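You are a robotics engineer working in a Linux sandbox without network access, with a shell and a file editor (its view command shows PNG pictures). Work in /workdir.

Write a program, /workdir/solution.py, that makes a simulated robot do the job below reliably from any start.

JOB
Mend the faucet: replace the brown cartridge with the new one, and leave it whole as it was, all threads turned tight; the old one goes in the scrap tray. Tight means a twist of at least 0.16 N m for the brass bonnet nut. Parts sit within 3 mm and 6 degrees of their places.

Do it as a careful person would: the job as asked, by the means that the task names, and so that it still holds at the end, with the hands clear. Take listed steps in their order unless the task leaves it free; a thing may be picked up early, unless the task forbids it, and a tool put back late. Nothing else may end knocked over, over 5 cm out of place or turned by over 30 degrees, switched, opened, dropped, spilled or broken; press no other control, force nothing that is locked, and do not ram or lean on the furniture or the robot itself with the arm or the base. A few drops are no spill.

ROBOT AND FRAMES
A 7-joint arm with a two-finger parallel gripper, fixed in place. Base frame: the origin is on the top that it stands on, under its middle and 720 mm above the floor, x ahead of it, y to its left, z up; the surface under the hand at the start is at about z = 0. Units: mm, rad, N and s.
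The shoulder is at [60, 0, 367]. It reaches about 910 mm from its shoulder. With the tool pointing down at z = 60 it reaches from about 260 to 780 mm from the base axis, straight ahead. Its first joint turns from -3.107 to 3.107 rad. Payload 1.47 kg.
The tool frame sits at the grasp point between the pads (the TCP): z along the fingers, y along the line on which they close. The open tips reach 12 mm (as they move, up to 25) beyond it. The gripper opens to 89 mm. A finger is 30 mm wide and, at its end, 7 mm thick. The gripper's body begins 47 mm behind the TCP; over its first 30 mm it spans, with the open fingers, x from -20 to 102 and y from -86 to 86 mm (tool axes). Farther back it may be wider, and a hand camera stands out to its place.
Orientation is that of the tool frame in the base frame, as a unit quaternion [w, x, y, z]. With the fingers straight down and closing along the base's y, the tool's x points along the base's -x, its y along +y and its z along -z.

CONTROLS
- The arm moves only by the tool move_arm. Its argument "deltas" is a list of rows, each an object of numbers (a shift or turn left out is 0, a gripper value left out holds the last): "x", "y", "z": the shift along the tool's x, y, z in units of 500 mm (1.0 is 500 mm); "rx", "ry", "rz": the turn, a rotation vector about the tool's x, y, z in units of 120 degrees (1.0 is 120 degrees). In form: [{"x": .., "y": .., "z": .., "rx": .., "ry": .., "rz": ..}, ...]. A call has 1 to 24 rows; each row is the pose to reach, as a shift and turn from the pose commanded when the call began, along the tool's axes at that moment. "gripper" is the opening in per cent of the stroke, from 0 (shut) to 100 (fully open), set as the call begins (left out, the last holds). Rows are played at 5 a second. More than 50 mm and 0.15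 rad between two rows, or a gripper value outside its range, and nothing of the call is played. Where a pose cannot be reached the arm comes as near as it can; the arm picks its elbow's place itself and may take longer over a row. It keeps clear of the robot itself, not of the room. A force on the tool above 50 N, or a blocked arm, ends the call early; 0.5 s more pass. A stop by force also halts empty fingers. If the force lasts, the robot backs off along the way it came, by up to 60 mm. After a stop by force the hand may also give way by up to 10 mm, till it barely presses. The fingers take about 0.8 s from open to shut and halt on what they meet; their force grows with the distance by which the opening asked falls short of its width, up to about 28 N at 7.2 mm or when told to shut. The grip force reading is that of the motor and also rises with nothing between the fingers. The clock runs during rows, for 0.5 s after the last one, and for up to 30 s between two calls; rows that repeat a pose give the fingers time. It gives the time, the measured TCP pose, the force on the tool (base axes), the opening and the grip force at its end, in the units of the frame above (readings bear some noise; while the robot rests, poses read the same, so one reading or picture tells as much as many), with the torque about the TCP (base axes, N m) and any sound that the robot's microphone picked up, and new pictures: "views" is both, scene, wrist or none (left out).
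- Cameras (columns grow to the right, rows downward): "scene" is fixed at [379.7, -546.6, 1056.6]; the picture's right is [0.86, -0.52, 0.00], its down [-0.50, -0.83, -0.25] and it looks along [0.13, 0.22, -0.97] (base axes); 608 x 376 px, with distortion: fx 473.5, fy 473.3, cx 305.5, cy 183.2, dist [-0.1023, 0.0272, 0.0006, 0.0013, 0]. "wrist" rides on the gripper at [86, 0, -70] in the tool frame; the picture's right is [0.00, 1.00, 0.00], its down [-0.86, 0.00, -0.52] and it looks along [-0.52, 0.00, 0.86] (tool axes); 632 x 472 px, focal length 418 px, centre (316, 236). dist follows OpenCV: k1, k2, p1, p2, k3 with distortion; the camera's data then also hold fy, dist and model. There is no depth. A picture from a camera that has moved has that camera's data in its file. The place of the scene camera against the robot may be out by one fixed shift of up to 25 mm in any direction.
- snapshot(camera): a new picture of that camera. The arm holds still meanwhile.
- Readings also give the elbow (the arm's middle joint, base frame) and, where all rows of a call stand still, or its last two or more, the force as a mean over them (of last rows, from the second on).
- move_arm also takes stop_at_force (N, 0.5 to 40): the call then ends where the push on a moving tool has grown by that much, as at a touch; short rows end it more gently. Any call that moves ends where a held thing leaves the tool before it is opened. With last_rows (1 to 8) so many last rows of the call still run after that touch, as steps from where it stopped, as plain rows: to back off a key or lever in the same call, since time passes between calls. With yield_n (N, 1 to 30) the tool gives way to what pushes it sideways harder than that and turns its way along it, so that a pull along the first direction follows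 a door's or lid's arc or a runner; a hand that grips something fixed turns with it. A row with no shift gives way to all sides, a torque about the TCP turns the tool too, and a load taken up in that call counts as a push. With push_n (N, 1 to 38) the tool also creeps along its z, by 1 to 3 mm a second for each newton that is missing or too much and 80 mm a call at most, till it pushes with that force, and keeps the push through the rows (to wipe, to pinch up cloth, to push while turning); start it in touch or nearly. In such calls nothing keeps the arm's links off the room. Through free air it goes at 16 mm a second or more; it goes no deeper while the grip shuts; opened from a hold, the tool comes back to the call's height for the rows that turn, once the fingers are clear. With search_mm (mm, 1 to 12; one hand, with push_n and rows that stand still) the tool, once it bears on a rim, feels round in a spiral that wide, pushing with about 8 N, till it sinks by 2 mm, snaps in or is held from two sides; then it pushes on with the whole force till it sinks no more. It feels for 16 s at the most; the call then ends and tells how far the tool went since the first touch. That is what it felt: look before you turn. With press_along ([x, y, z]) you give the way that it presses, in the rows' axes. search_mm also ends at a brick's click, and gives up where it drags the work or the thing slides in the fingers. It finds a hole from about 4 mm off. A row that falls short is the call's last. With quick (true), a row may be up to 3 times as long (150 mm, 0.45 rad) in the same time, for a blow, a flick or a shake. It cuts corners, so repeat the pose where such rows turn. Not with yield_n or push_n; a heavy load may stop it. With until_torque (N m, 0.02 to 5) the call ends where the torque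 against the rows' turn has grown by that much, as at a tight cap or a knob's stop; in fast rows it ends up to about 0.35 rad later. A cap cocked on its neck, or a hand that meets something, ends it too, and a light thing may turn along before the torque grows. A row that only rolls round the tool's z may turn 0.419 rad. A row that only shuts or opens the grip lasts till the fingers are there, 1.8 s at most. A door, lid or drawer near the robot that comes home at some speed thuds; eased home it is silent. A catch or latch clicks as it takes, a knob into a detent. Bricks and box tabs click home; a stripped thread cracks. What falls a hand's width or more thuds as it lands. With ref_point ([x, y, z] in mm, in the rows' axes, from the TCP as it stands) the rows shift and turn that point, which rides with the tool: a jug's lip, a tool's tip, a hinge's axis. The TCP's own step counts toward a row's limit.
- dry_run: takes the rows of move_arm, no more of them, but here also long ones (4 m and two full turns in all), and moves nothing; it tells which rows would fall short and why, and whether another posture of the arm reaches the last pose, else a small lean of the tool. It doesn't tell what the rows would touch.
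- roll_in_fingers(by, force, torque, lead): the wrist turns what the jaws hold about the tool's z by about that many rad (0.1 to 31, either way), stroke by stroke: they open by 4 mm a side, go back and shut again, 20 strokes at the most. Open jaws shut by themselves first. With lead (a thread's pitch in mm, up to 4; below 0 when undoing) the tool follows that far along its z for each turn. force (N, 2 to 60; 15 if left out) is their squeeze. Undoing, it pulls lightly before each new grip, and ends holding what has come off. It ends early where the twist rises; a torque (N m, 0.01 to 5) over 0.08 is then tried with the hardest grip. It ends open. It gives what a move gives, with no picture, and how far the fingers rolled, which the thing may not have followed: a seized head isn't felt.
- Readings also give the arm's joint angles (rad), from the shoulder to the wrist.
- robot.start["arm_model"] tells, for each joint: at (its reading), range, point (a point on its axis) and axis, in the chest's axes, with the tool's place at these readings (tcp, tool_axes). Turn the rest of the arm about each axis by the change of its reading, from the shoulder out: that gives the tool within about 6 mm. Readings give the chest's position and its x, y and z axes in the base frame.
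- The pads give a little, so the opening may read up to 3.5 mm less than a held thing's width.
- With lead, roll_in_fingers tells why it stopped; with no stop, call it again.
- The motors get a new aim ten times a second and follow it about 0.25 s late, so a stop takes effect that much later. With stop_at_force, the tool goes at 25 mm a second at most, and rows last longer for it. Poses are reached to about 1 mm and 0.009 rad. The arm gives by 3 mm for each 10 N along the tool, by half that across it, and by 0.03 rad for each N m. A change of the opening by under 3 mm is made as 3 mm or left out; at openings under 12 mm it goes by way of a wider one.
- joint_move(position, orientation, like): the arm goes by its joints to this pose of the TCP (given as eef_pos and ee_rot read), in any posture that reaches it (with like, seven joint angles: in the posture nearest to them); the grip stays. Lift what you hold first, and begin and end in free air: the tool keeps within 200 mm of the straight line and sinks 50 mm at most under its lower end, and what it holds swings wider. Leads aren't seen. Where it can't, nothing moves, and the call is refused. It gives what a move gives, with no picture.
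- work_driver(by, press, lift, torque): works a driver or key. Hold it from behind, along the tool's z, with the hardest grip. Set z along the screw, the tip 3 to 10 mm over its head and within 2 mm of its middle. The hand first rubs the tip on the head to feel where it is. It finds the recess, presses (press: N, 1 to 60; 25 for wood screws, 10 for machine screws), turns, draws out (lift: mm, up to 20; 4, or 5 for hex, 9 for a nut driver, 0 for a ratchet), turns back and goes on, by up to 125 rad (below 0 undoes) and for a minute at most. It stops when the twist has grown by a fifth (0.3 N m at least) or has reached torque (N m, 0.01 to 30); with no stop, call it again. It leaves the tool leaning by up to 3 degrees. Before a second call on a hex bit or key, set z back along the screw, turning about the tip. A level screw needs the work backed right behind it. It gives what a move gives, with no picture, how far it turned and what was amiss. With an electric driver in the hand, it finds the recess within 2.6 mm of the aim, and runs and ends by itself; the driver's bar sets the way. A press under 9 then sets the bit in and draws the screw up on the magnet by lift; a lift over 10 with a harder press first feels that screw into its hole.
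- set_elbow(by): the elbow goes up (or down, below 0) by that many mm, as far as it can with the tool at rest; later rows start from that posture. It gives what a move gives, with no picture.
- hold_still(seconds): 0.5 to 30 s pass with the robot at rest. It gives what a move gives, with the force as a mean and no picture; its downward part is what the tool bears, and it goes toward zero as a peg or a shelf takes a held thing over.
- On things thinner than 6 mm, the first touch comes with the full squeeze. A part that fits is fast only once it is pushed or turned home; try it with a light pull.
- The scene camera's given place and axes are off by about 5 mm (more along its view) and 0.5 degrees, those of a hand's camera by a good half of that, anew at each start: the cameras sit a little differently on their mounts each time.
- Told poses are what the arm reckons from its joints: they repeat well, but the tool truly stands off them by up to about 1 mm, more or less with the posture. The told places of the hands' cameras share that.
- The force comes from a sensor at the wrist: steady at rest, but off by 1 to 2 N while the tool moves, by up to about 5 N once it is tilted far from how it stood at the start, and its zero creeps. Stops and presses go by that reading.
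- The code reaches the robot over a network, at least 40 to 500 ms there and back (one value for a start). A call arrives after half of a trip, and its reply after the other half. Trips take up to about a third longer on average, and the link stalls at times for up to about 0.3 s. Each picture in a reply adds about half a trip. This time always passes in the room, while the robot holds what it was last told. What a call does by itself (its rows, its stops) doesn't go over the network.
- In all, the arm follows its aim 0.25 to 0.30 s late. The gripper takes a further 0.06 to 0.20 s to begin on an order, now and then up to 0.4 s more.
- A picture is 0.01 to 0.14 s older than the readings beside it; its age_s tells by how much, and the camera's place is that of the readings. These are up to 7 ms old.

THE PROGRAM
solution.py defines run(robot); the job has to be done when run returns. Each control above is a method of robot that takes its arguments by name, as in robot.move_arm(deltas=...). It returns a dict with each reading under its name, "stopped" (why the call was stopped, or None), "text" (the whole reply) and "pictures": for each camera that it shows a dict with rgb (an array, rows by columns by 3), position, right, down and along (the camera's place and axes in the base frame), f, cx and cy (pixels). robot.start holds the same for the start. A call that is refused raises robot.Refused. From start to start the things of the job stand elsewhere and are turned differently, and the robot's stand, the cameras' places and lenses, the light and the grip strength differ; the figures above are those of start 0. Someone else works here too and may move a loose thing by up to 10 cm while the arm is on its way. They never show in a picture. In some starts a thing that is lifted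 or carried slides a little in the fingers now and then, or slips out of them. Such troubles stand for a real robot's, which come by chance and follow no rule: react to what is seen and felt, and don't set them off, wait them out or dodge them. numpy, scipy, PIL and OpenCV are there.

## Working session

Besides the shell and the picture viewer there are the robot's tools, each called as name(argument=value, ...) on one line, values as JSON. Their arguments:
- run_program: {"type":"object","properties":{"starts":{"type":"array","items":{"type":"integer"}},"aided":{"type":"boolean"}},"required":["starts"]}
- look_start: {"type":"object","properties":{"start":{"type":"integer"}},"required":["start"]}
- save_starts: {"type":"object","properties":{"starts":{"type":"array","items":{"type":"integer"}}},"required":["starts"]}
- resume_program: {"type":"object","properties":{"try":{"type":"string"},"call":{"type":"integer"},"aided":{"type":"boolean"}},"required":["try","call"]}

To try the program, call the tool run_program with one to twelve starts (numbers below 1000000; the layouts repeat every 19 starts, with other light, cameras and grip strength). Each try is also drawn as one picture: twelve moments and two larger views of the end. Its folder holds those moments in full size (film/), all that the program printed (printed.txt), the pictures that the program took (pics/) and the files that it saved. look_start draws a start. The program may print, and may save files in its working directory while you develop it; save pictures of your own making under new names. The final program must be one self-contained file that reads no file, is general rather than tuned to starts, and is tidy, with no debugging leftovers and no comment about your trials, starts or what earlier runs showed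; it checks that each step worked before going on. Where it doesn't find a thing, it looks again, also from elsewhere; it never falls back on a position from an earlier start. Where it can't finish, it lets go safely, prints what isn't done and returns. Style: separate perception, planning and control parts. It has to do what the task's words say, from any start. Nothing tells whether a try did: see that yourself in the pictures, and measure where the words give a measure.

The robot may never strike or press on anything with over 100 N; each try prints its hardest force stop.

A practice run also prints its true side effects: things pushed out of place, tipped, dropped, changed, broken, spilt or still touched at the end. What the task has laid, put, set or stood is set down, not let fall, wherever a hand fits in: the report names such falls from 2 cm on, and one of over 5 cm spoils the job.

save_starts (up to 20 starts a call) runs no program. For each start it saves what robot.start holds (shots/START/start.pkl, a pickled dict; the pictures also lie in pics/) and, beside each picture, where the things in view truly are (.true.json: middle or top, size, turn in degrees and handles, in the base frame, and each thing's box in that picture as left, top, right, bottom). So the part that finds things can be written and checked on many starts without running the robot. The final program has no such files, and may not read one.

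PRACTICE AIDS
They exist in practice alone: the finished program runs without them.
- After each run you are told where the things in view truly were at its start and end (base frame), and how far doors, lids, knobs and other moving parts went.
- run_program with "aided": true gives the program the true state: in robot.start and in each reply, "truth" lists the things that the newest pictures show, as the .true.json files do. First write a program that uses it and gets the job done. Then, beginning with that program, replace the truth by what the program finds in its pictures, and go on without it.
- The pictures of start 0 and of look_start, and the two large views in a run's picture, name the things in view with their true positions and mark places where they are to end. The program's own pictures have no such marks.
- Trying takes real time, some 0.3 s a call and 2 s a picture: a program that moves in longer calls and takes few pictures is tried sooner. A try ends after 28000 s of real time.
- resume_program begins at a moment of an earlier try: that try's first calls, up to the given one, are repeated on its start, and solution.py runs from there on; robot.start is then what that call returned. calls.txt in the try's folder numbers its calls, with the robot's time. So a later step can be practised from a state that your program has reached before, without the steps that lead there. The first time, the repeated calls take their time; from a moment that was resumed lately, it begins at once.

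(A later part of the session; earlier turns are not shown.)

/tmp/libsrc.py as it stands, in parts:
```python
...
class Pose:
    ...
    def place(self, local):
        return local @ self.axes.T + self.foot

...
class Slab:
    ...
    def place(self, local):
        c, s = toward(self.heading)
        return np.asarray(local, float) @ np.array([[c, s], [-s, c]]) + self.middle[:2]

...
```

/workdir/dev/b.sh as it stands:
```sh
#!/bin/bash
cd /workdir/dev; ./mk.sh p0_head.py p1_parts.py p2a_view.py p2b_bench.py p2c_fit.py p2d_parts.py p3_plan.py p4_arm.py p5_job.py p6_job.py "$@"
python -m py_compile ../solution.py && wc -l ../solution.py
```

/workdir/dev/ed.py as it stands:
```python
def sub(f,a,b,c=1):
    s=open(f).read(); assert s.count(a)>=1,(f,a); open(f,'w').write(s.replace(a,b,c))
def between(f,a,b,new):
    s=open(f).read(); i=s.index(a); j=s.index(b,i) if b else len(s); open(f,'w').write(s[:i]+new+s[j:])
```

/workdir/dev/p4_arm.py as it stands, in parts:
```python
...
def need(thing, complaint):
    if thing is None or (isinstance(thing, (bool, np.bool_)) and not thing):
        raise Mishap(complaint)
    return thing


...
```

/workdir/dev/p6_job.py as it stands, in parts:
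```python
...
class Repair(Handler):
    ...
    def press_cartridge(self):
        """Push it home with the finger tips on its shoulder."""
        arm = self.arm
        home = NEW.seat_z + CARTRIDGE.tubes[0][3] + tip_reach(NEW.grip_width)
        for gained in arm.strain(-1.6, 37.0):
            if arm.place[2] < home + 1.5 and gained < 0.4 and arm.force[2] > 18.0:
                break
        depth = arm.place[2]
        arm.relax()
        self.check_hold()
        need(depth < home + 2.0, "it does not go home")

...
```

```bash
cd /workdir/dev && cat p0_head.py p1_parts.py p4_arm.py
```

```text
"""Replace the cartridge of a faucet: take the stack apart, swap the cartridge, build it up again."""
import copy
import itertools
import math
from contextlib import suppress
from dataclasses import dataclass
from functools import cached_property

import cv2
import numpy as np
from scipy.optimize import least_squares
from scipy.spatial.transform import Rotation

# ======================================================================================
# Geometry helpers (mm, rad, base frame unless said otherwise)
# ======================================================================================

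UP = np.array([0.0, 0.0, 1.0])


def unit(v):
    v = np.asarray(v, float)
    return v / np.maximum(np.linalg.norm(v, axis=-1, keepdims=True), 1e-9)


def wrap(angle):
    return (angle + math.pi) % (2 * math.pi) - math.pi


def at(xy, z):
    return np.array([xy[0], xy[1], z], float)


def toward(heading):
    return np.array([math.cos(heading), math.sin(heading)])


def heading_of(v):
    return math.atan2(v[1], v[0])


def spin(vector):
    return Rotation.from_rotvec(vector).as_matrix()


def apart(a, b):
    return float(np.hypot(a[0] - b[0], a[1] - b[1]))


def hand_axes(heading, lean=0.0):
    """Fingers down, the camera's side toward `heading`; `lean` swings the tips to that side."""
    c, s = math.cos(heading), math.sin(heading)
    return np.array([[c, s, 0], [s, -c, 0], [0, 0, -1.0]]) @ spin([0, lean, 0])


def heading_and_lean(axes):
    heading = math.atan2(axes[0, 1], -axes[1, 1])
    return heading, math.atan2(axes[2, 0], -axes[2, 2])


# ======================================================================================
# The robot's dimensions
# ======================================================================================

SHOULDER = np.array([60.0, 0.0, 367.0])
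FULL_STRETCH = 640.0        # from the shoulder to the wrist, with the elbow still a little bent
HAND_LENGTH = 247.0         # from the wrist to the TCP
ROLL_LIMIT = 2.6
FULL_OPENING = 88.8
CAMERA_PLACE = np.array([86.26, 0.0, -70.0])
CAMERA_SIGHT = unit([-0.5173, 0.0, 0.8558])
CAMERA_AXES = np.column_stack([[0, 1, 0], np.cross(CAMERA_SIGHT, [0, 1, 0]), CAMERA_SIGHT])
TOP_DOWN_LEAN = 0.545       # the hand's lean at which its camera looks straight down
SIDE_GIVE = 0.27            # mm by which hand and arm give sideways for each N


def tip_reach(opening):
    """How far the finger tips stand beyond the TCP."""
    return float(np.interp(opening, [0, 15, 25, 35, 45, 55, 70, 89], [24.3, 25.2, 25.3, 24.6, 23.6, 21.8, 18.7, 12.3]))


def bearing(xy):
    return heading_of(np.asarray(xy)[:2] - SHOULDER[:2])


def radius(xy):
    return apart(xy, SHOULDER)


# ======================================================================================
# The things of the job
# ======================================================================================

MAT_Z = 12.0
MAT_HALF = np.array([150.0, 400.0])
PLATE_HALF = np.array([65.0, 75.0])
PLATE_Z = 36.0
FAUCET_BOXES = np.array([[[-27, -27, 0], [27, 27, 120]], [[-18, -18, 120], [18, 18, 148]],     # body, stem and spout,
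                         [[0, -13, 20], [110, 13, 58]]], float)                                # in the plate's frame
TRAY_HALF = np.array([65.0, 50.0])
TRAY_FLOOR_Z = 16.0
TRAY_RIM_Z = 37.0
SOCKET_Z = 103.0
COLLAR_Z = 111.0
NECK_Z = 149.4
STEM_Z = 174.4
LEVER_LENGTH = 75.0
DOTS_Z = 182.8
DOT_RADIUS = 2.3
DOTS = np.array([[4.0, -4.0, 23.0], [4.0, 4.0, 23.0]])   # red and blue, in the lever's frame


@dataclass(frozen=True)
class Shape:
    """An outline in the thing's own frame (x to its front, z up its axis)."""
    tubes: tuple = ()   # inner radius, outer radius, lower and upper height
    rims: tuple = ()    # circles: radius, height, and the middle's x and y if it is off the axis
    lines: tuple = ()   # straight edges: two ends

    def above(self, z):
        return Shape(tuple((a, b, max(low, z), high) for a, b, low, high in self.tubes if high > z + 2),
                     tuple(rim for rim in self.rims if rim[1] > z), self.lines)


def oblong(half, z, inset):
    x, y = half
    return tuple(line for s in (-1, 1) for line in (((s * x, inset - y, z), (s * x, y - inset, z)),
                                                    ((inset - x, s * y, z), (x - inset, s * y, z))))


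@dataclass(frozen=True)
class Part:
    """A turned part. Heights count from its foot."""
    name: str
    height: float
    width: float
    seat_z: float       # its foot, when it sits in the faucet
    grip_width: float
    tip_height: float   # where the finger tips go
    opening: float      # the jaws' opening around it
    colour: str
    shape: Shape

    @property
    def boxes(self):
        """Boxes that enclose it, each as a lattice of points."""
        r = self.width / 2
        spans = [((-r, r), (-r, r), (0, self.height))]
        if self is LEVER:
            spans.append(((r, LEVER_LENGTH), (-9, 9), (12, self.height)))
        return np.array([list(itertools.product(*(np.linspace(*ends, 5) for ends in span))) for span in spans])


CARTRIDGE = Shape(tubes=((0, 12.5, 0.4, 35.7), (0, 8, 35.7, 54), (0, 4.2, 54, 78.5)),
                  rims=((12.5, 0.4), (12.5, 8.3), (12.5, 27.5), (12.5, 30.2), (12.5, 35.7), (8, 54), (4.2, 54), (3.6, 79)))
LEVER = Part("lever", 23.0, 32.0, 160.0, 32.0, 2.5, 52.0, "plain",
             Shape(tubes=((0, 16, 1, 21), (0, 14, 21, 23)),
                   rims=((14, 23), (16, 20.8), (16, 1), (DOT_RADIUS, 23, *DOTS[0, :2]), (DOT_RADIUS, 23, *DOTS[1, :2])),
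                   lines=(((20, 7.7, 21), (72, 7.7, 21)), ((20, -7.7, 21), (72, -7.7, 21)), ((75, -6, 21), (75, 6, 21)))))
DOME = Part("dome", 56.5, 50.0, 99.0, 50.0, 24.0, 70.0, "plain",
            Shape(tubes=((23, 25, 0.3, 49), (6.8, 19, 54, 56.5)), rims=((25, 0.3), (24.2, 50.9), (6.8, 56.5))))
RING = Part("limit ring", 8.0, 28.0, 140.0, 28.0, 1.2, 44.0, "red",
            Shape(tubes=((8.6, 14, 0.5, 7.7),), rims=((14, 0.5), (13.9, 7.8), (8.5, 0.5), (8.7, 8))))
NUT = Part("bonnet nut", 37.0, 42.0, 103.0, 42.0, 13.0, 60.0, "brass",
           Shape(tubes=((17, 21, 0.8, 36), (8.8, 20, 33, 37)), rims=((21, 0.8), (17, 0), (20.85, 36.1), (8.75, 37))))
WASHER = Part("washer", 5.0, 29.0, 131.0, 29.0, 0.6, 44.0, "plain",
              Shape(tubes=((8.6, 14.5, 0.5, 4.8),), rims=((14.5, 0.5), (14.4, 4.9), (8.55, 0.6), (8.6, 5))))
OLD = Part("old cartridge", 79.0, 25.0, 95.4, 25.0, 20.0, 44.0, "plain", CARTRIDGE)
NEW = Part("new cartridge", 79.0, 25.0, 95.4, 16.0, 37.0, 40.0, "blue", CARTRIDGE)
PLATE = Shape(lines=oblong(PLATE_HALF, 0.0, 8.0))
MAT = Shape(lines=oblong(MAT_HALF - 5.0, 0.0, 10.0))


@dataclass
class Pose:
    """Where a thing is: the middle of its foot, and its own axes as columns."""
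    foot: np.ndarray
    axes: np.ndarray

    def moved(self, axes, origin):
        return Pose(axes @ self.foot + origin, axes @ self.axes)

    def within(self, axes, origin):
        return self.moved(axes.T, -axes.T @ origin)

    def point(self, height):
        return self.foot + height * self.up

    def place(self, local):
        return local @ self.axes.T + self.foot

    @property
    def front(self):
        return self.axes[:, 0]

    @property
    def up(self):
        return self.axes[:, 2]

    @property
    def tilt(self):
        return math.acos(float(np.clip(self.up[2], -1, 1)))

    @property
    def quarters(self):
        """0 if it stands, 1 if it lies on its side, 2 if it is upside down."""
        return round(self.tilt / (math.pi / 2))


def standing(xy, z, heading=0.0):
    return Pose(at(xy, z), spin(heading * UP))


@dataclass
class Slab:
    """A level rectangle; its first half size runs along `heading`."""
    middle: np.ndarray
    heading: float
    half: np.ndarray
    top: float
    rounding: float = 0.0

    @property
    def pose(self):
        return standing(self.middle, self.top, self.heading)

    def at_pose(self, pose):
        return Slab(pose.foot[:2].copy(), heading_of(pose.front), self.half, self.top, self.rounding)

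    def local(self, points):
        c, s = toward(self.heading)
        return (np.asarray(points, float)[..., :2] - self.middle[:2]) @ np.array([[c, -s], [s, c]])

    def place(self, local):
        c, s = toward(self.heading)
        return np.asarray(local, float) @ np.array([[c, s], [-s, c]]) + self.middle[:2]

    def outside(self, points):
        """Distance from the outline, seen from above; negative inside."""
        d = np.abs(self.local(points)) - self.half + self.rounding
        return np.linalg.norm(np.maximum(d, 0), axis=-1) + np.minimum(d.max(axis=-1), 0) - self.rounding

    def gap(self, points):
        side, above = self.outside(points), points[..., 2] - self.top
        return np.where((side > 0) & (above > 0), np.hypot(side, above), np.maximum(side, above))


def post(xy, size, top):
    return Slab(np.asarray(xy, float)[:2], 0.0, np.array([size, size]), top, size)


def bar(a, b, size, top):
    a, b = np.asarray(a, float)[:2], np.asarray(b, float)[:2]
    return Slab((a + b) / 2, heading_of(b - a), np.array([apart(a, b) / 2 + size, size]), top, size)



# ======================================================================================
# Control: the arm
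# ======================================================================================

class Mishap(Exception):
    """A step has failed; a fresh look and another try may mend that."""


def need(thing, complaint):
    if thing is None or (isinstance(thing, (bool, np.bool_)) and not thing):
        raise Mishap(complaint)
    return thing


class Arm:
    """Moves in base-frame poses, and keeps track of the pose that was commanded."""

    def __init__(self, robot):
        self.robot = robot
        self.mounting = np.zeros(6)                 # the wrist camera's true pose against the told one
        self.bias, self.looks = np.zeros(3), 0      # the TCP's reading against the place that the camera's data give
        self.idle_force = np.zeros(3)
        self.read(robot.start)
        self.resync()

    def read(self, reply):
        self.place = np.array(reply["eef_pos"], float) - self.bias
        w, x, y, z = reply["ee_rot"]
        self.axes = Rotation.from_quat([x, y, z, w]).as_matrix()
        self.opening = float(reply["width"])
        self.wrist_roll = float(reply["joint angles"][6])
        self.elbow = np.array(reply["elbow"], float)
        self.force = np.array(reply.get("mean force", reply["contact_force"]), float) - self.idle_force
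        self.stopped = reply.get("stopped") or ""
        self.heard = str(reply.get("heard") or "")

    def resync(self):
        """Take the measured pose for the commanded one, which is not known after some calls."""
        self.aim, self.aim_axes, self.readings = self.place.copy(), self.axes.copy(), 0

    def learn(self):
        """Use a reading taken in free air: for the force's zero, and for the estimate of the commanded pose."""
        self.idle_force, self.force = self.idle_force + self.force, np.zeros(3)
        self.readings += 1
        gain = max(1.0 / self.readings, 0.25)
        self.aim = self.aim + gain * (self.place - self.aim)
        self.aim_axes = spin(gain * Rotation.from_matrix(self.axes @ self.aim_axes.T).as_rotvec()) @ self.aim_axes

    def look(self):
        picture = self.robot.snapshot(camera="wrist")["pictures"]["wrist"]
        told = View(picture)
        axes = told.axes @ CAMERA_AXES.T
        place = told.place - axes @ CAMERA_PLACE
        self.looks += 1
        drift = (self.place - place) / min(self.looks, 12)
        self.bias, self.place, self.aim = self.bias + drift, self.place - drift, self.aim - drift
        return View(picture, (place, axes, self.opening), self.mounting)

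    def row(self, place, axes):
        shift = self.aim_axes.T @ (place - self.aim) / 500.0
        turn = Rotation.from_matrix(self.aim_axes.T @ axes).as_rotvec() / math.radians(120)
        return dict(zip(("x", "y", "z", "rx", "ry", "rz"), map(float, [*shift, *turn])))

    def play(self, poses, opening=None, **options):
        """Run through poses; True if a touch that was asked for ended them early."""
        if opening is not None:
            options["gripper"] = float(np.clip(100.0 * opening / FULL_OPENING, 0, 100))
        for first in range(0, len(poses), 24):
            batch = poses[first:first + 24]
            reply = self.robot.move_arm(deltas=[self.row(*pose) for pose in batch], **options)
            self.read(reply)
            options.pop("gripper", None)
            if "as much as was asked" in self.stopped:
                way = unit(batch[-1][0] - self.aim)
                self.aim = self.aim + way * ((self.place - self.aim) @ way)
                return True
            self.aim, self.aim_axes = batch[-1]
            if self.stopped or "out of reach" in reply["text"] and np.linalg.norm(self.place - self.aim) > 3.0:
                self.resync()
                raise Mishap(self.stopped or "the arm fell short")
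        return False

    def move(self, *goals, opening=None):
        """Go through free air, pausing at each goal."""
        poses, start, roll = [], (self.aim, self.aim_axes), self.wrist_roll
        for goal in goals:
            if np.linalg.norm(goal[0] - start[0]) > 0.3 or not np.allclose(goal[1], start[1], atol=0.006):
                leg = sweep(start, goal, 45.0, 0.14, roll)[1:]
                poses += leg + leg[-1:]
                if abs(wrap(heading_and_lean(goal[1])[0] - heading_and_lean(start[1])[0])) > 0.05:
                    roll = 0.0
                start = goal
        if opening is not None and abs(opening - self.opening) > 1.5:
            poses += [start] * (3 - len(poses))
        if poses:
            self.play(poses, opening)
            self.learn()

    def raise_elbow(self):
        """Bring the elbow back up if it has swung out to a side, where it could touch things."""
        wrist = self.place - HAND_LENGTH * self.axes[:, 2]
        if abs((self.elbow - SHOULDER)[:2] @ toward(bearing(wrist) + math.pi / 2)) > 75.0:
            self.read(self.robot.set_elbow(by=300.0))

    def unwind(self):
        """Roll the wrist back if it is at the end of its range."""
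        if abs(self.wrist_roll) > ROLL_LIMIT + 0.15:
            self.play([(self.aim, self.aim_axes @ spin([0, 0, -math.copysign(0.4, self.wrist_roll)]))] * 2)

    def shift(self, by, step=45.0, rest=0, **options):
        """Move in a straight line, with the hand's axes just as they are."""
        by = np.asarray(by, float)
        count = max(1, math.ceil(np.linalg.norm(by) / step))
        poses = [(self.aim + by * (i + 1) / count, self.aim_axes) for i in range(count)]
        return self.play(poses + poses[-1:] * rest, **options)

    def wait(self, seconds, **options):
        self.shift([0, 0, 0], rest=round(5 * seconds), **options)

    def jaws(self, opening):
        self.wait(0.4 * (opening > 0), opening=opening)

    def sink(self, z, step, force=3.0):
        """Go down to a height unless something pushes back first; True at a touch."""
        return self.aim[2] > z and self.shift((z - self.aim[2]) * UP, step=step, stop_at_force=force)

    def strain(self, step, limit):
        """Push down or pull up in short steps, giving way to side loads, up to a force; yields how far each step got."""
        for _ in range(30):
            before = self.place[2]
            if abs(self.force[2]) > limit:
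                return
            self.shift(at(SIDE_GIVE * self.force[:2], step), rest=2)
            yield abs(self.place[2] - before)

    def relax(self):
        """End a push or a pull where the hand now is."""
        self.shift(self.place - self.aim, step=3.0, rest=1)

    def roll(self, **options):
        """Turn what is in the jaws; gives the angle."""
        reply = self.robot.roll_in_fingers(**options)
        self.read(reply)
        self.resync()
        return abs(float(reply.get("fingers rolled", 0.0)))
```

```bash
cd /workdir/dev && python - <<'E'
from ed import *
sub('p6_job.py', "if arm.place[2] < home + 1.5 and gained", "if arm.place[2] < home + 2.0 and gained")
sub('p6_job.py', 'need(depth < home + 2.0, "it does not go home")', 'need(depth < home + 2.5, "it does not go home")')
E
grep -n "home + 2" p6_job.py; ./b.sh w.py
```

```text
221:            if arm.place[2] < home + 2.0 and gained < 0.4 and arm.force[2] > 18.0:
226:        need(depth < home + 2.5, "it does not go home")
1856 ../solution.py
```

run_program(starts=[13,14,15,16], aided=true)

```text
start 13: the program ran to its end; ended at 739 s after 278 calls; force stops 0; side effects: none; picture: runs/021_start13/film.png
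truly, at the start (base frame, mm): faucet body middle [426.0, -329.0, 62.0], turned -25.0 degrees; new cartridge middle [768.0, -213.0, 52.0], turned -122.0 degrees; chrome faucet lever middle [425.0, -331.0, 169.0], turned -25.0 degrees; chrome dome cover middle [438.0, -304.0, 127.0], turned -25.0 degrees; scrap tray top [674.0, -364.0, 16.0], turned -64.0 degrees
truly, at the end (base frame, mm): faucet body middle [426.0, -330.0, 62.0], turned -25.0 degrees; chrome faucet lever middle [425.0, -333.0, 170.0], turned -25.0 degrees; chrome dome cover middle [438.0, -305.0, 127.0], turned -36.0 degrees; brown cartridge middle [663.0, -357.0, 56.0], turned 59.0 degrees; scrap tray top [674.0, -364.0, 16.0], turned -64.0 degrees; scrap tray middle [674.0, -364.0, 25.0], turned -64.0 degrees; faucet parts board middle [451.0, -299.0, 6.0], turned 0.0 degrees; leaflet middle [488.0, -27.0, 133.0], turned 1.0 degrees
The faucet is mended.

start 14: the program ran to its end; ended at 659 s after 281 calls; force stops 0; side effects: none; picture: runs/021_start14/film.png
truly, at the start (base frame, mm): faucet body middle [58.0, -491.0, 62.0], turned -14.0 degrees; new cartridge middle [392.0, -686.0, 52.0], turned 16.0 degrees; chrome faucet lever middle [58.0, -493.0, 169.0], turned -14.0 degrees; chrome dome cover middle [65.0, -464.0, 127.0], turned -14.0 degrees; scrap tray top [218.0, -627.0, 16.0], turned -1.0 degrees; leaflet middle [320.0, -345.0, 133.0], turned -45.0 degrees; faucet parts board middle [111.0, -527.0, 6.0], turned -45.0 degrees
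truly, at the end (base frame, mm): faucet body middle [58.0, -491.0, 62.0], turned -14.0 degrees; chrome faucet lever middle [56.0, -495.0, 169.0], turned -15.0 degrees; chrome dome cover middle [65.0, -464.0, 127.0], turned -48.0 degrees; brown cartridge middle [215.0, -628.0, 56.0], turned 14.0 degrees; scrap tray top [218.0, -627.0, 16.0], turned -1.0 degrees; scrap tray middle [218.0, -627.0, 25.0], turned -1.0 degrees; faucet parts board middle [111.0, -527.0, 6.0], turned -45.0 degrees; leaflet middle [320.0, -345.0, 133.0], turned -45.0 degrees
The faucet is mended.

start 15: the program ran to its end; ended at 740 s after 278 calls; force stops 0; side effects: none; picture: runs/021_start15/film.png
truly, at the start (base frame, mm): faucet body middle [86.0, -542.0, 62.0], turned -23.0 degrees; new cartridge middle [353.0, -694.0, 52.0], turned -42.0 degrees; chrome faucet lever middle [86.0, -544.0, 169.0], turned -23.0 degrees; chrome dome cover middle [97.0, -517.0, 127.0], turned -23.0 degrees; scrap tray top [238.0, -714.0, 16.0], turned 144.0 degrees
truly, at the end (base frame, mm): faucet body middle [86.0, -542.0, 62.0], turned -23.0 degrees; chrome faucet lever middle [86.0, -545.0, 170.0], turned -22.0 degrees; chrome dome cover middle [97.0, -517.0, 127.0], turned 0.0 degrees; brown cartridge middle [237.0, -704.0, 56.0], turned 14.0 degrees; scrap tray top [238.0, -714.0, 16.0], turned 144.0 degrees; scrap tray middle [238.0, -714.0, 25.0], turned 144.0 degrees; faucet parts board middle [128.0, -534.0, 6.0], turned -46.0 degrees; leaflet middle [320.0, -345.0, 133.0], turned -45.0 degrees
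The faucet is mended.

start 16: the program ran to its end; ended at 1015 s after 569 calls; force stops 0; side effects: none; picture: runs/021_start16/film.png
truly, at the start (base frame, mm): faucet body middle [-5.0, -503.0, 62.0], turned -61.0 degrees; new cartridge middle [410.0, -648.0, 52.0], turned 14.0 degrees; chrome faucet lever middle [-6.0, -504.0, 169.0], turned -61.0 degrees; chrome dome cover middle [20.0, -490.0, 127.0], turned -61.0 degrees; scrap tray top [219.0, -641.0, 16.0], turned -15.0 degrees; leaflet middle [320.0, -345.0, 133.0], turned -45.0 degrees; white guest towel middle [505.0, -39.0, 176.0], its own corners [[419.0, 31.0, 60.0], [574.0, -122.0, 59.0], [592.0, -107.0, 88.0], [436.0, 45.0, 88.0]], 11% lying open
truly, at the end (base frame, mm): faucet body middle [-5.0, -503.0, 62.0], turned -61.0 degrees; new cartridge middle [225.0, -516.0, 24.0], turned 64.0 degrees; white thrust washer middle [61.0, -631.0, 15.0], turned 0.0 degrees; red limit ring middle [-71.0, -374.0, 16.0], turned -19.0 degrees; chrome faucet lever middle [-161.0, -485.0, 24.0], turned 31.0 degrees; brass bonnet nut middle [21.0, -316.0, 31.0], turned 177.0 degrees; chrome dome cover middle [156.0, -435.0, 40.0], turned 35.0 degrees; brown cartridge middle [218.0, -640.0, 56.0], turned 14.0 degrees; scrap tray top [219.0, -641.0, 16.0], turned -15.0 degrees; leaflet middle [320.0, -345.0, 133.0], turned -45.0 degrees; scrap tray middle [219.0, -641.0, 25.0], turned -15.0 degrees; faucet parts board middle [98.0, -528.0, 6.0], turned -42.0 degrees
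lever: stopped in row 3: the held thing left the tool; the commanded pose is now the measured one
new cartridge: stopped in row 5: the held thing left the tool; the commanded pose is now the measured one
new cartridge: it is not where it was
new cartridge: it cannot be gripped squarely
new cartridge: it cannot be gripped squarely
new cartridge: it cannot be gripped squarely
new cartridge: it cannot be gripped squarely
new cartridge: it cannot be gripped squarely
new cartridge: it cannot be gripped squarely
Stopped (no try worked). Not done: fit the new cartridge; fit the washer; fit the bonnet nut; fit the limit ring; fit the dome; fit the lever; see that the old cartridge is still in the tray.
```

```bash
cd /workdir/dev && cat sm.py | head -40; cat lg.sh; python sm.py 021_start13 021_start14 021_start15 021_start16 2>&1 | cut -c1-220 | head -70; grep -n "held thing left" ../runs/021_start16/log.txt | cut -c1-200
```

```text
import sys,re,collections
for r in sys.argv[1:]:
    L=open(f'/workdir/runs/{r}/log.txt').read().split('\n'); pe=collections.Counter(); last=''; out=[]
    for l in L:
        if l[:1].isdigit(): last=l
        if 'next_peck' in l: pe[last.split(' ',1)[1].split('/')[0]]+=1
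        if 'MISHAP' in l: out.append('  '+last.split(' move')[0].split(' snapshot')[0][:70]+' '+l[11:70])
        if 'leant' in l or 'thud' in l or 'crack' in l or 'Traceback' in l: out.append('  * '+l[:60]+' … '+l[-110:])
    st=[re.search(r'= Pose.*up\[(.*?)\]',l) for l in L if 'find_stem' in l]
    print(r,'pecks',dict(pe),'stem',[' '.join(f'{float(x):.1f}' for x in m.group(1).split()[:2]) if m else None for m in st])
    lv=[l for l in L if 'find_on_axis(lever' in l]
    for l in (lv[0],lv[-1]): print('   lever',re.sub(' +',' ',l)[22:170])
    print('\n'.join(out))
#!/bin/bash
# lg.sh run from to : compact log
awk -v a=${2:-0} -v b=${3:-9999} '/^[0-9]/{n=$1} n>=a&&n<=b' /workdir/runs/$1/log.txt | sed -E "s/; the commanded pose now lies on the row's line, as far along as the tool got//; s/the force on the tool changed by as much as was asked/touch/; s/\{'stop_at_force': ([0-9.]+)\}/sf\1/; s/ +/ /g; s/\[ /[/g; s/\.0([],])/\1/g; s/up\[-?0\. -?0\. 57.3\]//g; s/ t0( |$)/ /g" | sed -E "s/ q7 [-0-9.]+//" | cut -c1-${4:-300}
021_start13 pecks {'lever': 1} stem ['-0.1 -0.8', '-0.3 -0.9', '-0.3 -1.1', '-0.0 -0.6', '0.0 -0.8']
   lever  Pose([ 437.83 -304.85 160. ] h-114.7 up[ 0. 0. 57.3]), 0.00, 3.00) = (Pose([ 438.52 -303.14 160.08] h-114.9 up[-3.25 -6.02 56.89]), 0.57) [0.1s]
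   lever  Pose([ 437.47 -305.22 160. ] h-114.7 up[ 0. 0. 57.3]), 0.00, 4.00) = (Pose([ 438.04 -305.23 160.05] h-114.8 up[-2.17 -4.76 57.06]), 0.52) [0.1s]

021_start14 pecks {'lever': 3} stem ['0.1 -1.4', '-0.3 -1.1', '-0.0 -0.6', '-0.0 -1.1', '0.0 -0.9']
   lever  Pose([ 64.4 -463.3 160. ] h-104.1 up[ 0. 0. 57.3]), 0.00, 3.00) = (Pose([ 65.05 -462.13 160.08] h-103.5 up[-1.92 -6.45 56.9 ]), 0.65) [0.1s]
   lever  Pose([ 64.09 -464.25 160. ] h-103.9 up[ 0. 0. 57.3]), 0.00, 4.00) = (Pose([ 63.33 -464.15 160.08] h-103.8 up[-1.43 -6.43 56.92]), 0.63) [0.1s]

021_start15 pecks {'lever': 1} stem ['-0.0 -0.8', '-0.3 -0.9', '-0.3 -0.6', '-0.3 -0.6', '-0.3 -0.6']
   lever  Pose([ 97.27 -516.67 160. ] h-112.7 up[ 0. 0. 57.3]), 0.00, 3.00) = (Pose([ 97.33 -516.03 160.05] h-112.5 up[-1.39 -4.93 57.07]), 0.67) [0.1s]
   lever  Pose([ 96.97 -517.19 160. ] h-112.7 up[ 0. 0. 57.3]), 0.00, 4.00) = (Pose([ 97.01 -517.12 160.03] h-111.9 up[-1.05 -4.05 57.15]), 0.64) [0.1s]

021_start16 pecks {} stem []
   lever  Pose([ 18.98 -489.91 160. ] h-151.3 up[ 0. 0. 57.3]), 0.00, 3.00) = (Pose([ 19.65 -489.6 160.06] h-151.1 up[-4.84 -3.09 57.01]), 0.67) [0.1s]
   lever  Pose([ 18.98 -489.91 160. ] h-151.3 up[ 0. 0. 57.3]), 0.00, 3.00) = (Pose([ 19.65 -489.6 160.06] h-151.1 up[-4.84 -3.09 57.01]), 0.67) [0.1s]
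  26 lever/lay_aside.take_off.draw_out.rise ('stopped in row 3: the held thing left the tool; the comma
  150 new cartridge/install.pick.rise ('stopped in row 5: the held thing left the tool; the comma
  166 new cartridge/install.pick ('it is not where it was',)
  232 new cartridge/install.pick.rise ('it cannot be gripped squarely',)
  299 new cartridge/install.pick.rise ('it cannot be gripped squarely',)
  364 new cartridge/install.pick.rise ('it cannot be gripped squarely',)
  428 new cartridge/install.pick.rise ('it cannot be gripped squarely',)
  494 new cartridge/install.pick.rise ('it cannot be gripped squarely',)
  559 new cartridge/install.pick.rise ('it cannot be gripped squarely',)
  559 new cartridge/install.pick.rise ('no try worked',)
51:26 lever/lay_aside.take_off.draw_out.rise move3  t44.1 p[20.0, -488.6, 219.1] F[-0.4, -0.2, -0.4] w0.0 q7 0.942 Z[-0.2, -0.1] M[0.03, -0.06, 0.0] E643 ['stopped in row 3: the held thing left the to
52:!!! MISHAP ('stopped in row 3: the held thing left the tool; the commanded pose is now the measured one',)
260:150 new cartridge/install.pick.rise move6  t341.7 p[257.4, -522.7, 154.9] F[0.5, 0.6, 0.4] w0.0 q7 0.105 Z[-0.2, -0.0] M[-0.08, 0.08, 0.0] E594 ['stopped in row 5: the held thing left the tool; th
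261:!!! MISHAP ('stopped in row 5: the held thing left the tool; the commanded pose is now the measured one',)
```

View /workdir/runs/021_start16/film.png

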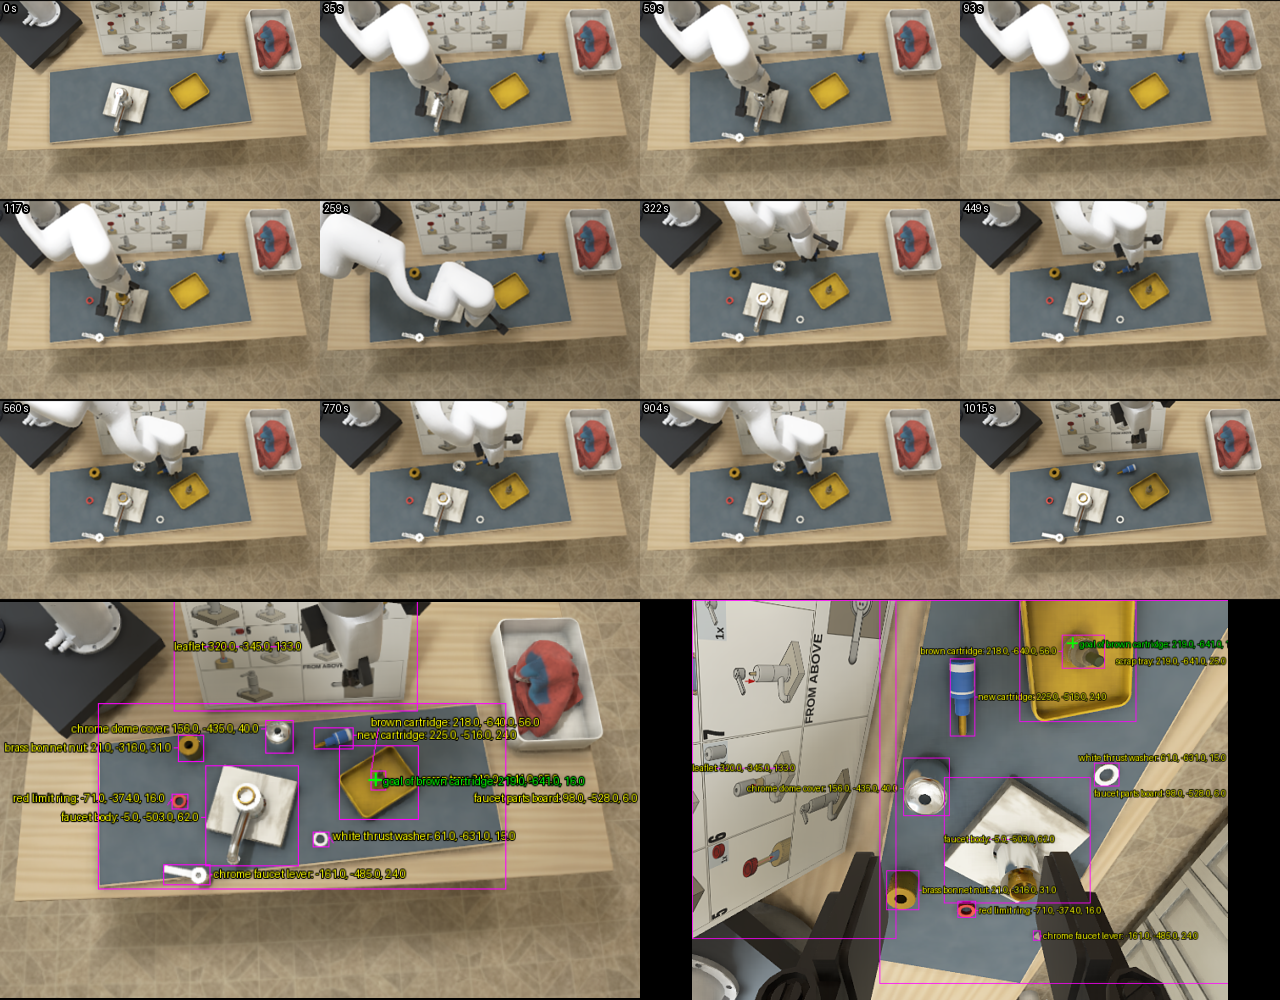

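```bash
cd /workdir/dev && cat p3_plan.py
```

```text
# ======================================================================================
# Planning: poses of the hand
# ======================================================================================

CLEAR_Z = 105.0         # above every loose thing, wherever it may stand
HOVER_Z = 236.0         # the TCP's height for looking at the faucet
OVERVIEW = 430.0        # the camera's distance for a wide look
BACK_LEAN = -0.35       # from this lean, the hand can tip a fallen part up by a quarter turn


def hand_points(opening):
    """Points on the outside of the hand, in the tool frame."""
    tip, half = tip_reach(opening), opening / 2
    points = [[x, side * (half + out), z] for side in (-1, 1) for x in (-15, 0, 15)
              for out, z in ((0, tip), (7, tip), (0, tip - 18), (11, tip - 18), (22, tip - 35), (32, -35), (40, -50))]
    points += [[x, y, -50] for x in (-22, 0, 22) for y in (-40, -20, 0, 20, 40)]
    points += [[x, y, z] for x in (45, 65, 85, 105) for y in (-45, -22, 0, 22, 45) for z in (-47, -85)]
    points += [[118, y, z] for y in (-45, 0, 45) for z in (-75, -120)]
    points += [[50 * math.cos(a), 62 * math.sin(a), z] for z in (-85, -130, -180, -240, -300) for a in np.arange(12) * math.pi / 6]
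    return np.array(points, float)


def stretch(place, axes):
    """The distance from the shoulder to the wrist at this pose of the TCP."""
    finger = axes[:, 2]
    knee = place - HAND_LENGTH * finger
    outward = at(toward(bearing(knee)), 0)
    return np.linalg.norm(knee - 76.0 * unit(outward - finger * (outward @ finger)) - SHOULDER)


def reachable(place, axes):
    return (stretch(place, axes) < FULL_STRETCH and radius(place - HAND_LENGTH * axes[:, 2]) > 215.0
            and abs(wrap(heading_and_lean(axes)[0] - bearing(place))) < ROLL_LIMIT)


def drawn_in(place, axes):
    """The pose, brought toward the robot as far as its reach demands."""
    while stretch(place, axes) > FULL_STRETCH + 2.0 and radius(place) > 400.0:
        place = place - at(2.0 * toward(bearing(place)), 0.0)
    return place, axes


def headings(xy, step, span):
    """Headings of the hand at a place, the most natural first."""
    count = int(span / step + 1e-6)
    return [bearing(xy) + step * i for i in sorted(range(-count, count + 1), key=abs)]


def viewpoint(xy):
    """TCP and axes for a wide look at a place on the mat, or None if there is no such pose."""
    for lean in (TOP_DOWN_LEAN, 0.3, 0.75, 0.0, 0.95):
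        for heading in headings(xy, 0.5, 1.5):
            axes = hand_axes(heading, lean)
            place = at(xy, MAT_Z) - axes @ (CAMERA_PLACE + OVERVIEW * CAMERA_SIGHT)
            if reachable(place, axes):
                return at(place, max(place[2], 320.0)), axes
    return None


@dataclass
class Grip:
    place: np.ndarray
    axes: np.ndarray
    width: float
    square: bool    # straight from above on a standing part, as fitting it needs


def grip_at(part, pose, heading, lean=0.0):
    axes = hand_axes(heading, lean)
    if lean == 0.0 and pose.quarters == 0:
        return Grip(pose.point(part.tip_height) + tip_reach(part.grip_width) * UP, axes, part.grip_width, True)
    pad = pose.point(max(0.3 * part.height, min(23.0, 0.62 * part.height)))
    floor = pose.point(part.height / 2)[2] - (part.width if pose.quarters == 1 else part.height) / 2
    pad[2] = max(pad[2], floor + 1.5 + 10.0 * math.cos(lean) + 15.0 * abs(math.sin(lean)))
    return Grip(pad - (tip_reach(part.width) - 10.0) * axes[:, 2], axes, part.width, False)


def upright_lean(held):
    """The hand's lean at which a part, lying at `held` in the tool frame, is upright."""
    return math.atan2(held.up[0], -held.up[2])


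def setting_down(part, held, xy, floor, heading, lean):
    """TCP and axes at which a held part just touches a level surface, with its middle over `xy`."""
    axes = hand_axes(heading, lean)
    pose = held.moved(axes, np.zeros(3))
    lowest = min(pose.foot[2], pose.point(part.height)[2]) - part.width / 2 * math.sin(pose.tilt)
    return at(xy[:2] - pose.point(part.height / 2)[:2], floor - lowest), axes


def sweep(start, end, step, turn_step, wrist_roll=0.0):
    """Poses along a straight line, with the wrist rolling the way round that its last joint allows."""
    (p0, axes0), (p1, axes1) = start, end
    (h0, lean0), (h1, lean1) = heading_and_lean(axes0), heading_and_lean(axes1)
    turn = wrap(h1 - h0)
    if abs(turn) > 0.05:
        wound = wrap(h0 - bearing(p0) + wrist_roll) - wrist_roll
        turn = wrap(bearing(p1) - bearing(p0)) + wrap(h1 - bearing(p1)) - wound
    count = max(1, math.ceil(max(np.linalg.norm(p1 - p0) / step, math.hypot(turn, lean1 - lean0) / turn_step)))
    return [(p0 + (p1 - p0) * t, hand_axes(h0 + turn * t, lean0 + (lean1 - lean0) * t))
            for t in np.linspace(0, 1, count + 1)]


def next_peck(misses):
    """Where to try for a hole next, from the (aimed, reached) offsets at which the part stood on a rim."""
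    cells = level_grid(4.0, 0.25)[:, :2]
    belief = (1 + ((cells / [1.3, 0.9]) ** 2).sum(axis=1)) ** -2.0
    for miss in misses:
        for offset, doubt in zip(miss, (0.3, 0.85)):
            belief *= 1 - doubt * np.exp(-(np.linalg.norm(cells - offset, axis=1) / 0.65) ** 4)
    chance = np.exp(-0.5 * (np.linalg.norm(cells[:, None] - cells, axis=2) / 0.5) ** 2) @ belief
    return cells[chance.argmax()]


# ======================================================================================
# Planning: what stands where
# ======================================================================================

def footprint(part, pose):
    top = max(pose.foot[2], pose.point(part.height)[2]) + part.width / 2 * math.sin(pose.tilt)
    blocks = [bar(pose.foot, pose.point(part.height), part.width / 2, top)]
    if part is LEVER:
        blocks.append(bar(pose.foot, pose.foot + pose.front * (LEVER_LENGTH - 8), 11.0, top))
    return blocks


class Bench:
    """The known places of all things, and the poses of the hand that keep clear of them."""

    def __init__(self, mat, plate, tray):
        self.mat = mat                  # its heading points away from the instruction card
        self.plate = plate              # its heading points along the spout
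        self.tray = tray
        self.stack = [OLD, WASHER, NUT, RING, DOME, LEVER]
        self.loose = {}                 # part: the pose in which it rests
        self.doubted = []               # places where a close look did not show the part expected
        self.bumps = []                 # blocks for things that were felt and not seen
        self.axis_on_plate = np.zeros(2)
        self.stem_on_plate = standing((0, 0), 0.0)
        self.facing = 0.0               # the hand's heading at the faucet, against the spout's

    @property
    def axis(self):
        return self.plate.place(self.axis_on_plate)

    @property
    def work_heading(self):
        return self.plate.heading + self.facing

    def choose_facing(self):
        self.facing = 0.0 if abs(wrap(self.plate.heading - bearing(self.axis))) < 1.8 else math.pi

    def seat(self, part):
        return standing(self.axis, part.seat_z, self.plate.heading)

    def stem_at(self, z):
        stem = self.stem_on_plate.moved(self.plate.pose.axes, self.plate.pose.foot)
        return stem.point((z - stem.foot[2]) / stem.up[2])[:2]

    def floor(self, xy):
        """The height of the surface at a place."""
        for slab, z in ((self.plate, PLATE_Z), (self.tray, TRAY_FLOOR_Z), (self.mat, MAT_Z)):
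            if slab.outside(xy) < 0:
                return z
        return 0.0

    def faucet(self):
        blocks = [post(self.axis, 28.0, COLLAR_Z), bar(self.axis, self.axis + 108.0 * toward(self.plate.heading), 13.0, 92.0)]
        return blocks + [block for part in self.stack for block in footprint(part, self.seat(part))]

    def strewn(self, but=None):
        return [block for part, pose in self.loose.items() if part is not but for block in footprint(part, pose)]

    def obstacles(self, but=None):
        return [self.plate, self.tray] + self.faucet() + self.strewn(but) + self.bumps

    def may_show(self, part, point, eye):
        """Whether a place is on the table, free for a part, and not hidden by the faucet."""
        sight = point + np.arange(0.0, 200.0, 5.0)[:, None] * unit(eye - point)
        return (self.mat.outside(point) < 110.0 and self.surround_gap(at(point, 0.0)) > -10.0
                and all(block.gap(sight).min() > 0 for block in self.faucet())
                and all(block.outside(point) > 0 for block in self.strewn(part))
                and sum(apart(point, place) < 12.0 for place in self.doubted) < 2)

    def surround_gap(self, points):
        """Distance to the leaning card behind the mat and to whatever stands beyond its far end."""
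        local = self.mat.local(points)
        behind = -local[..., 0] - MAT_HALF[0] - 12.0
        card = np.maximum(points[..., 2] * 0.454 - behind * 0.891, points[..., 2] - 268.0)
        far = -np.sign(self.mat.local(SHOULDER)[1]) * local[..., 1] - MAT_HALF[1]
        rim = np.maximum(5.0 - far, points[..., 2] - 62.0)
        heap = np.maximum(35.0 - far, points[..., 2] - 120.0)
        return np.minimum(card, np.minimum(rim, heap))

    def gap(self, points, blocks):
        return float(min(self.surround_gap(points).min(), *(block.gap(points).min() for block in blocks)))

    def clear_height(self, poses, points):
        """The lowest TCP height at which points of the tool frame are above everything, at all these poses."""
        swept = np.vstack([points @ axes.T + at(place, 0) for place, axes in poses])
        blocks, height = self.obstacles(), CLEAR_Z - swept[:, 2].min()
        while height < 420.0 and self.gap(swept + height * UP, blocks) < 12.0:
            height += 5.0
        return height

    def choose_grip(self, part, pose):
        """The grip on a loose part that leaves the hand most room, or None if it is out of reach."""
        blocks, hand, options = self.obstacles(part), hand_points(part.opening), []
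        fallen = pose.quarters > 0 and part is not OLD
        for lean in (0.0, 0.3, 0.5, 0.65, 0.8) + (BACK_LEAN,) * fallen:
            if part is LEVER:
                choice = [heading_of(pose.front) + self.facing]
            elif pose.quarters == 1:
                choice = [heading_of(pose.up)] + [heading_of(-pose.up)] * (lean >= 0)
            else:
                choice = headings(pose.foot, 0.2, 2.2 if lean <= 0 else 0.8)
            for heading in choice:
                grip = grip_at(part, pose, heading, lean)
                if reachable(grip.place, grip.axes):
                    room = min(self.gap(hand @ grip.axes.T + grip.place, blocks), 20.0)
                    merit = room + 3.0 * min(room - 3.0, 0) - 2.0 * abs(wrap(heading - bearing(grip.place))) - 25.0 * lean
                    options.append((merit, grip))
        return max(options, key=lambda option: option[0])[1] if options else None

    def choose_spot(self, part, held, near):
        """TCP and axes for setting a held part down on a free place of the mat, as upright as can be; or None."""
        lean = next(lean for lean in (wrap(upright_lean(held) + k * math.pi / 2) for k in (0, -1, 1, 2))
                    if -0.5 < lean < 1.35)
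        blocks = self.obstacles(part)
        spots = self.mat.place(grid([1, 0, 0], [0, 1, 0], (105, 345), 15.0)[:, :2])
        free = np.min([block.outside(spots) for block in blocks], axis=0) - part.width / 2
        cost = np.linalg.norm(spots - near[:2], axis=1) + 8.0 * np.maximum(55.0 - free, 0)
        points = np.vstack([hand_points(part.opening), *held.place(part.boxes)])
        best = (math.inf, None)
        for i in np.argsort(cost):
            if cost[i] > best[0]:
                break
            if free[i] < 15.0 or not 275.0 < radius(spots[i]) < 660.0:
                continue
            for heading in headings(spots[i], 0.4, 1.6):
                place, axes = setting_down(part, held, spots[i], MAT_Z, heading, lean)
                pose = held.moved(axes, place)
                again = grip_at(part, pose, heading_of(pose.up) if pose.quarters == 1 else heading, BACK_LEAN * (pose.quarters > 0))
                if reachable(place, axes) and reachable(again.place, again.axes) and self.mat.outside(pose.place(part.boxes)).max() < -10.0:
                    cramped = max(28.0 - self.gap(points @ axes.T + place, blocks), 0)
                    total = cost[i] + 25.0 * cramped + 10.0 * abs(wrap(heading - bearing(place)))
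                    best = min(best, (total, (place, axes)), key=lambda option: option[0])
        return best[1]

    def choose_tray_spot(self, held):
        """TCP and axes for setting the old cartridge down in the tray, or None if that is out of reach."""
        level = (upright_lean(held) + 0.6) % (math.pi / 2) - 0.6
        lying = abs(level - upright_lean(held)) > 1.0
        blocks, hand, options = self.faucet() + self.strewn(OLD), hand_points(OLD.opening), []
        along = [self.tray.heading, self.tray.heading + math.pi]
        for more, inward in ((0.0, 0.0), (0.0, 15.0), (0.15, 15.0), (0.3, 10.0), (0.45, 0.0), (0.6, 0.0)):
            xy = self.tray.middle - inward * toward(bearing(self.tray.middle))
            for heading in along if lying else headings(xy, 0.4, 1.6):
                place, axes = setting_down(OLD, held, xy, TRAY_FLOOR_Z, heading, level + more)
                if reachable(place, axes):
                    room = min(self.gap(hand @ axes.T + place, blocks), 20.0)
                    options.append((room - 2.0 * abs(wrap(heading - bearing(place))) - 40.0 * more - 0.1 * inward, place, axes))
        return max(options, key=lambda option: option[0])[1:] if options else None
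```

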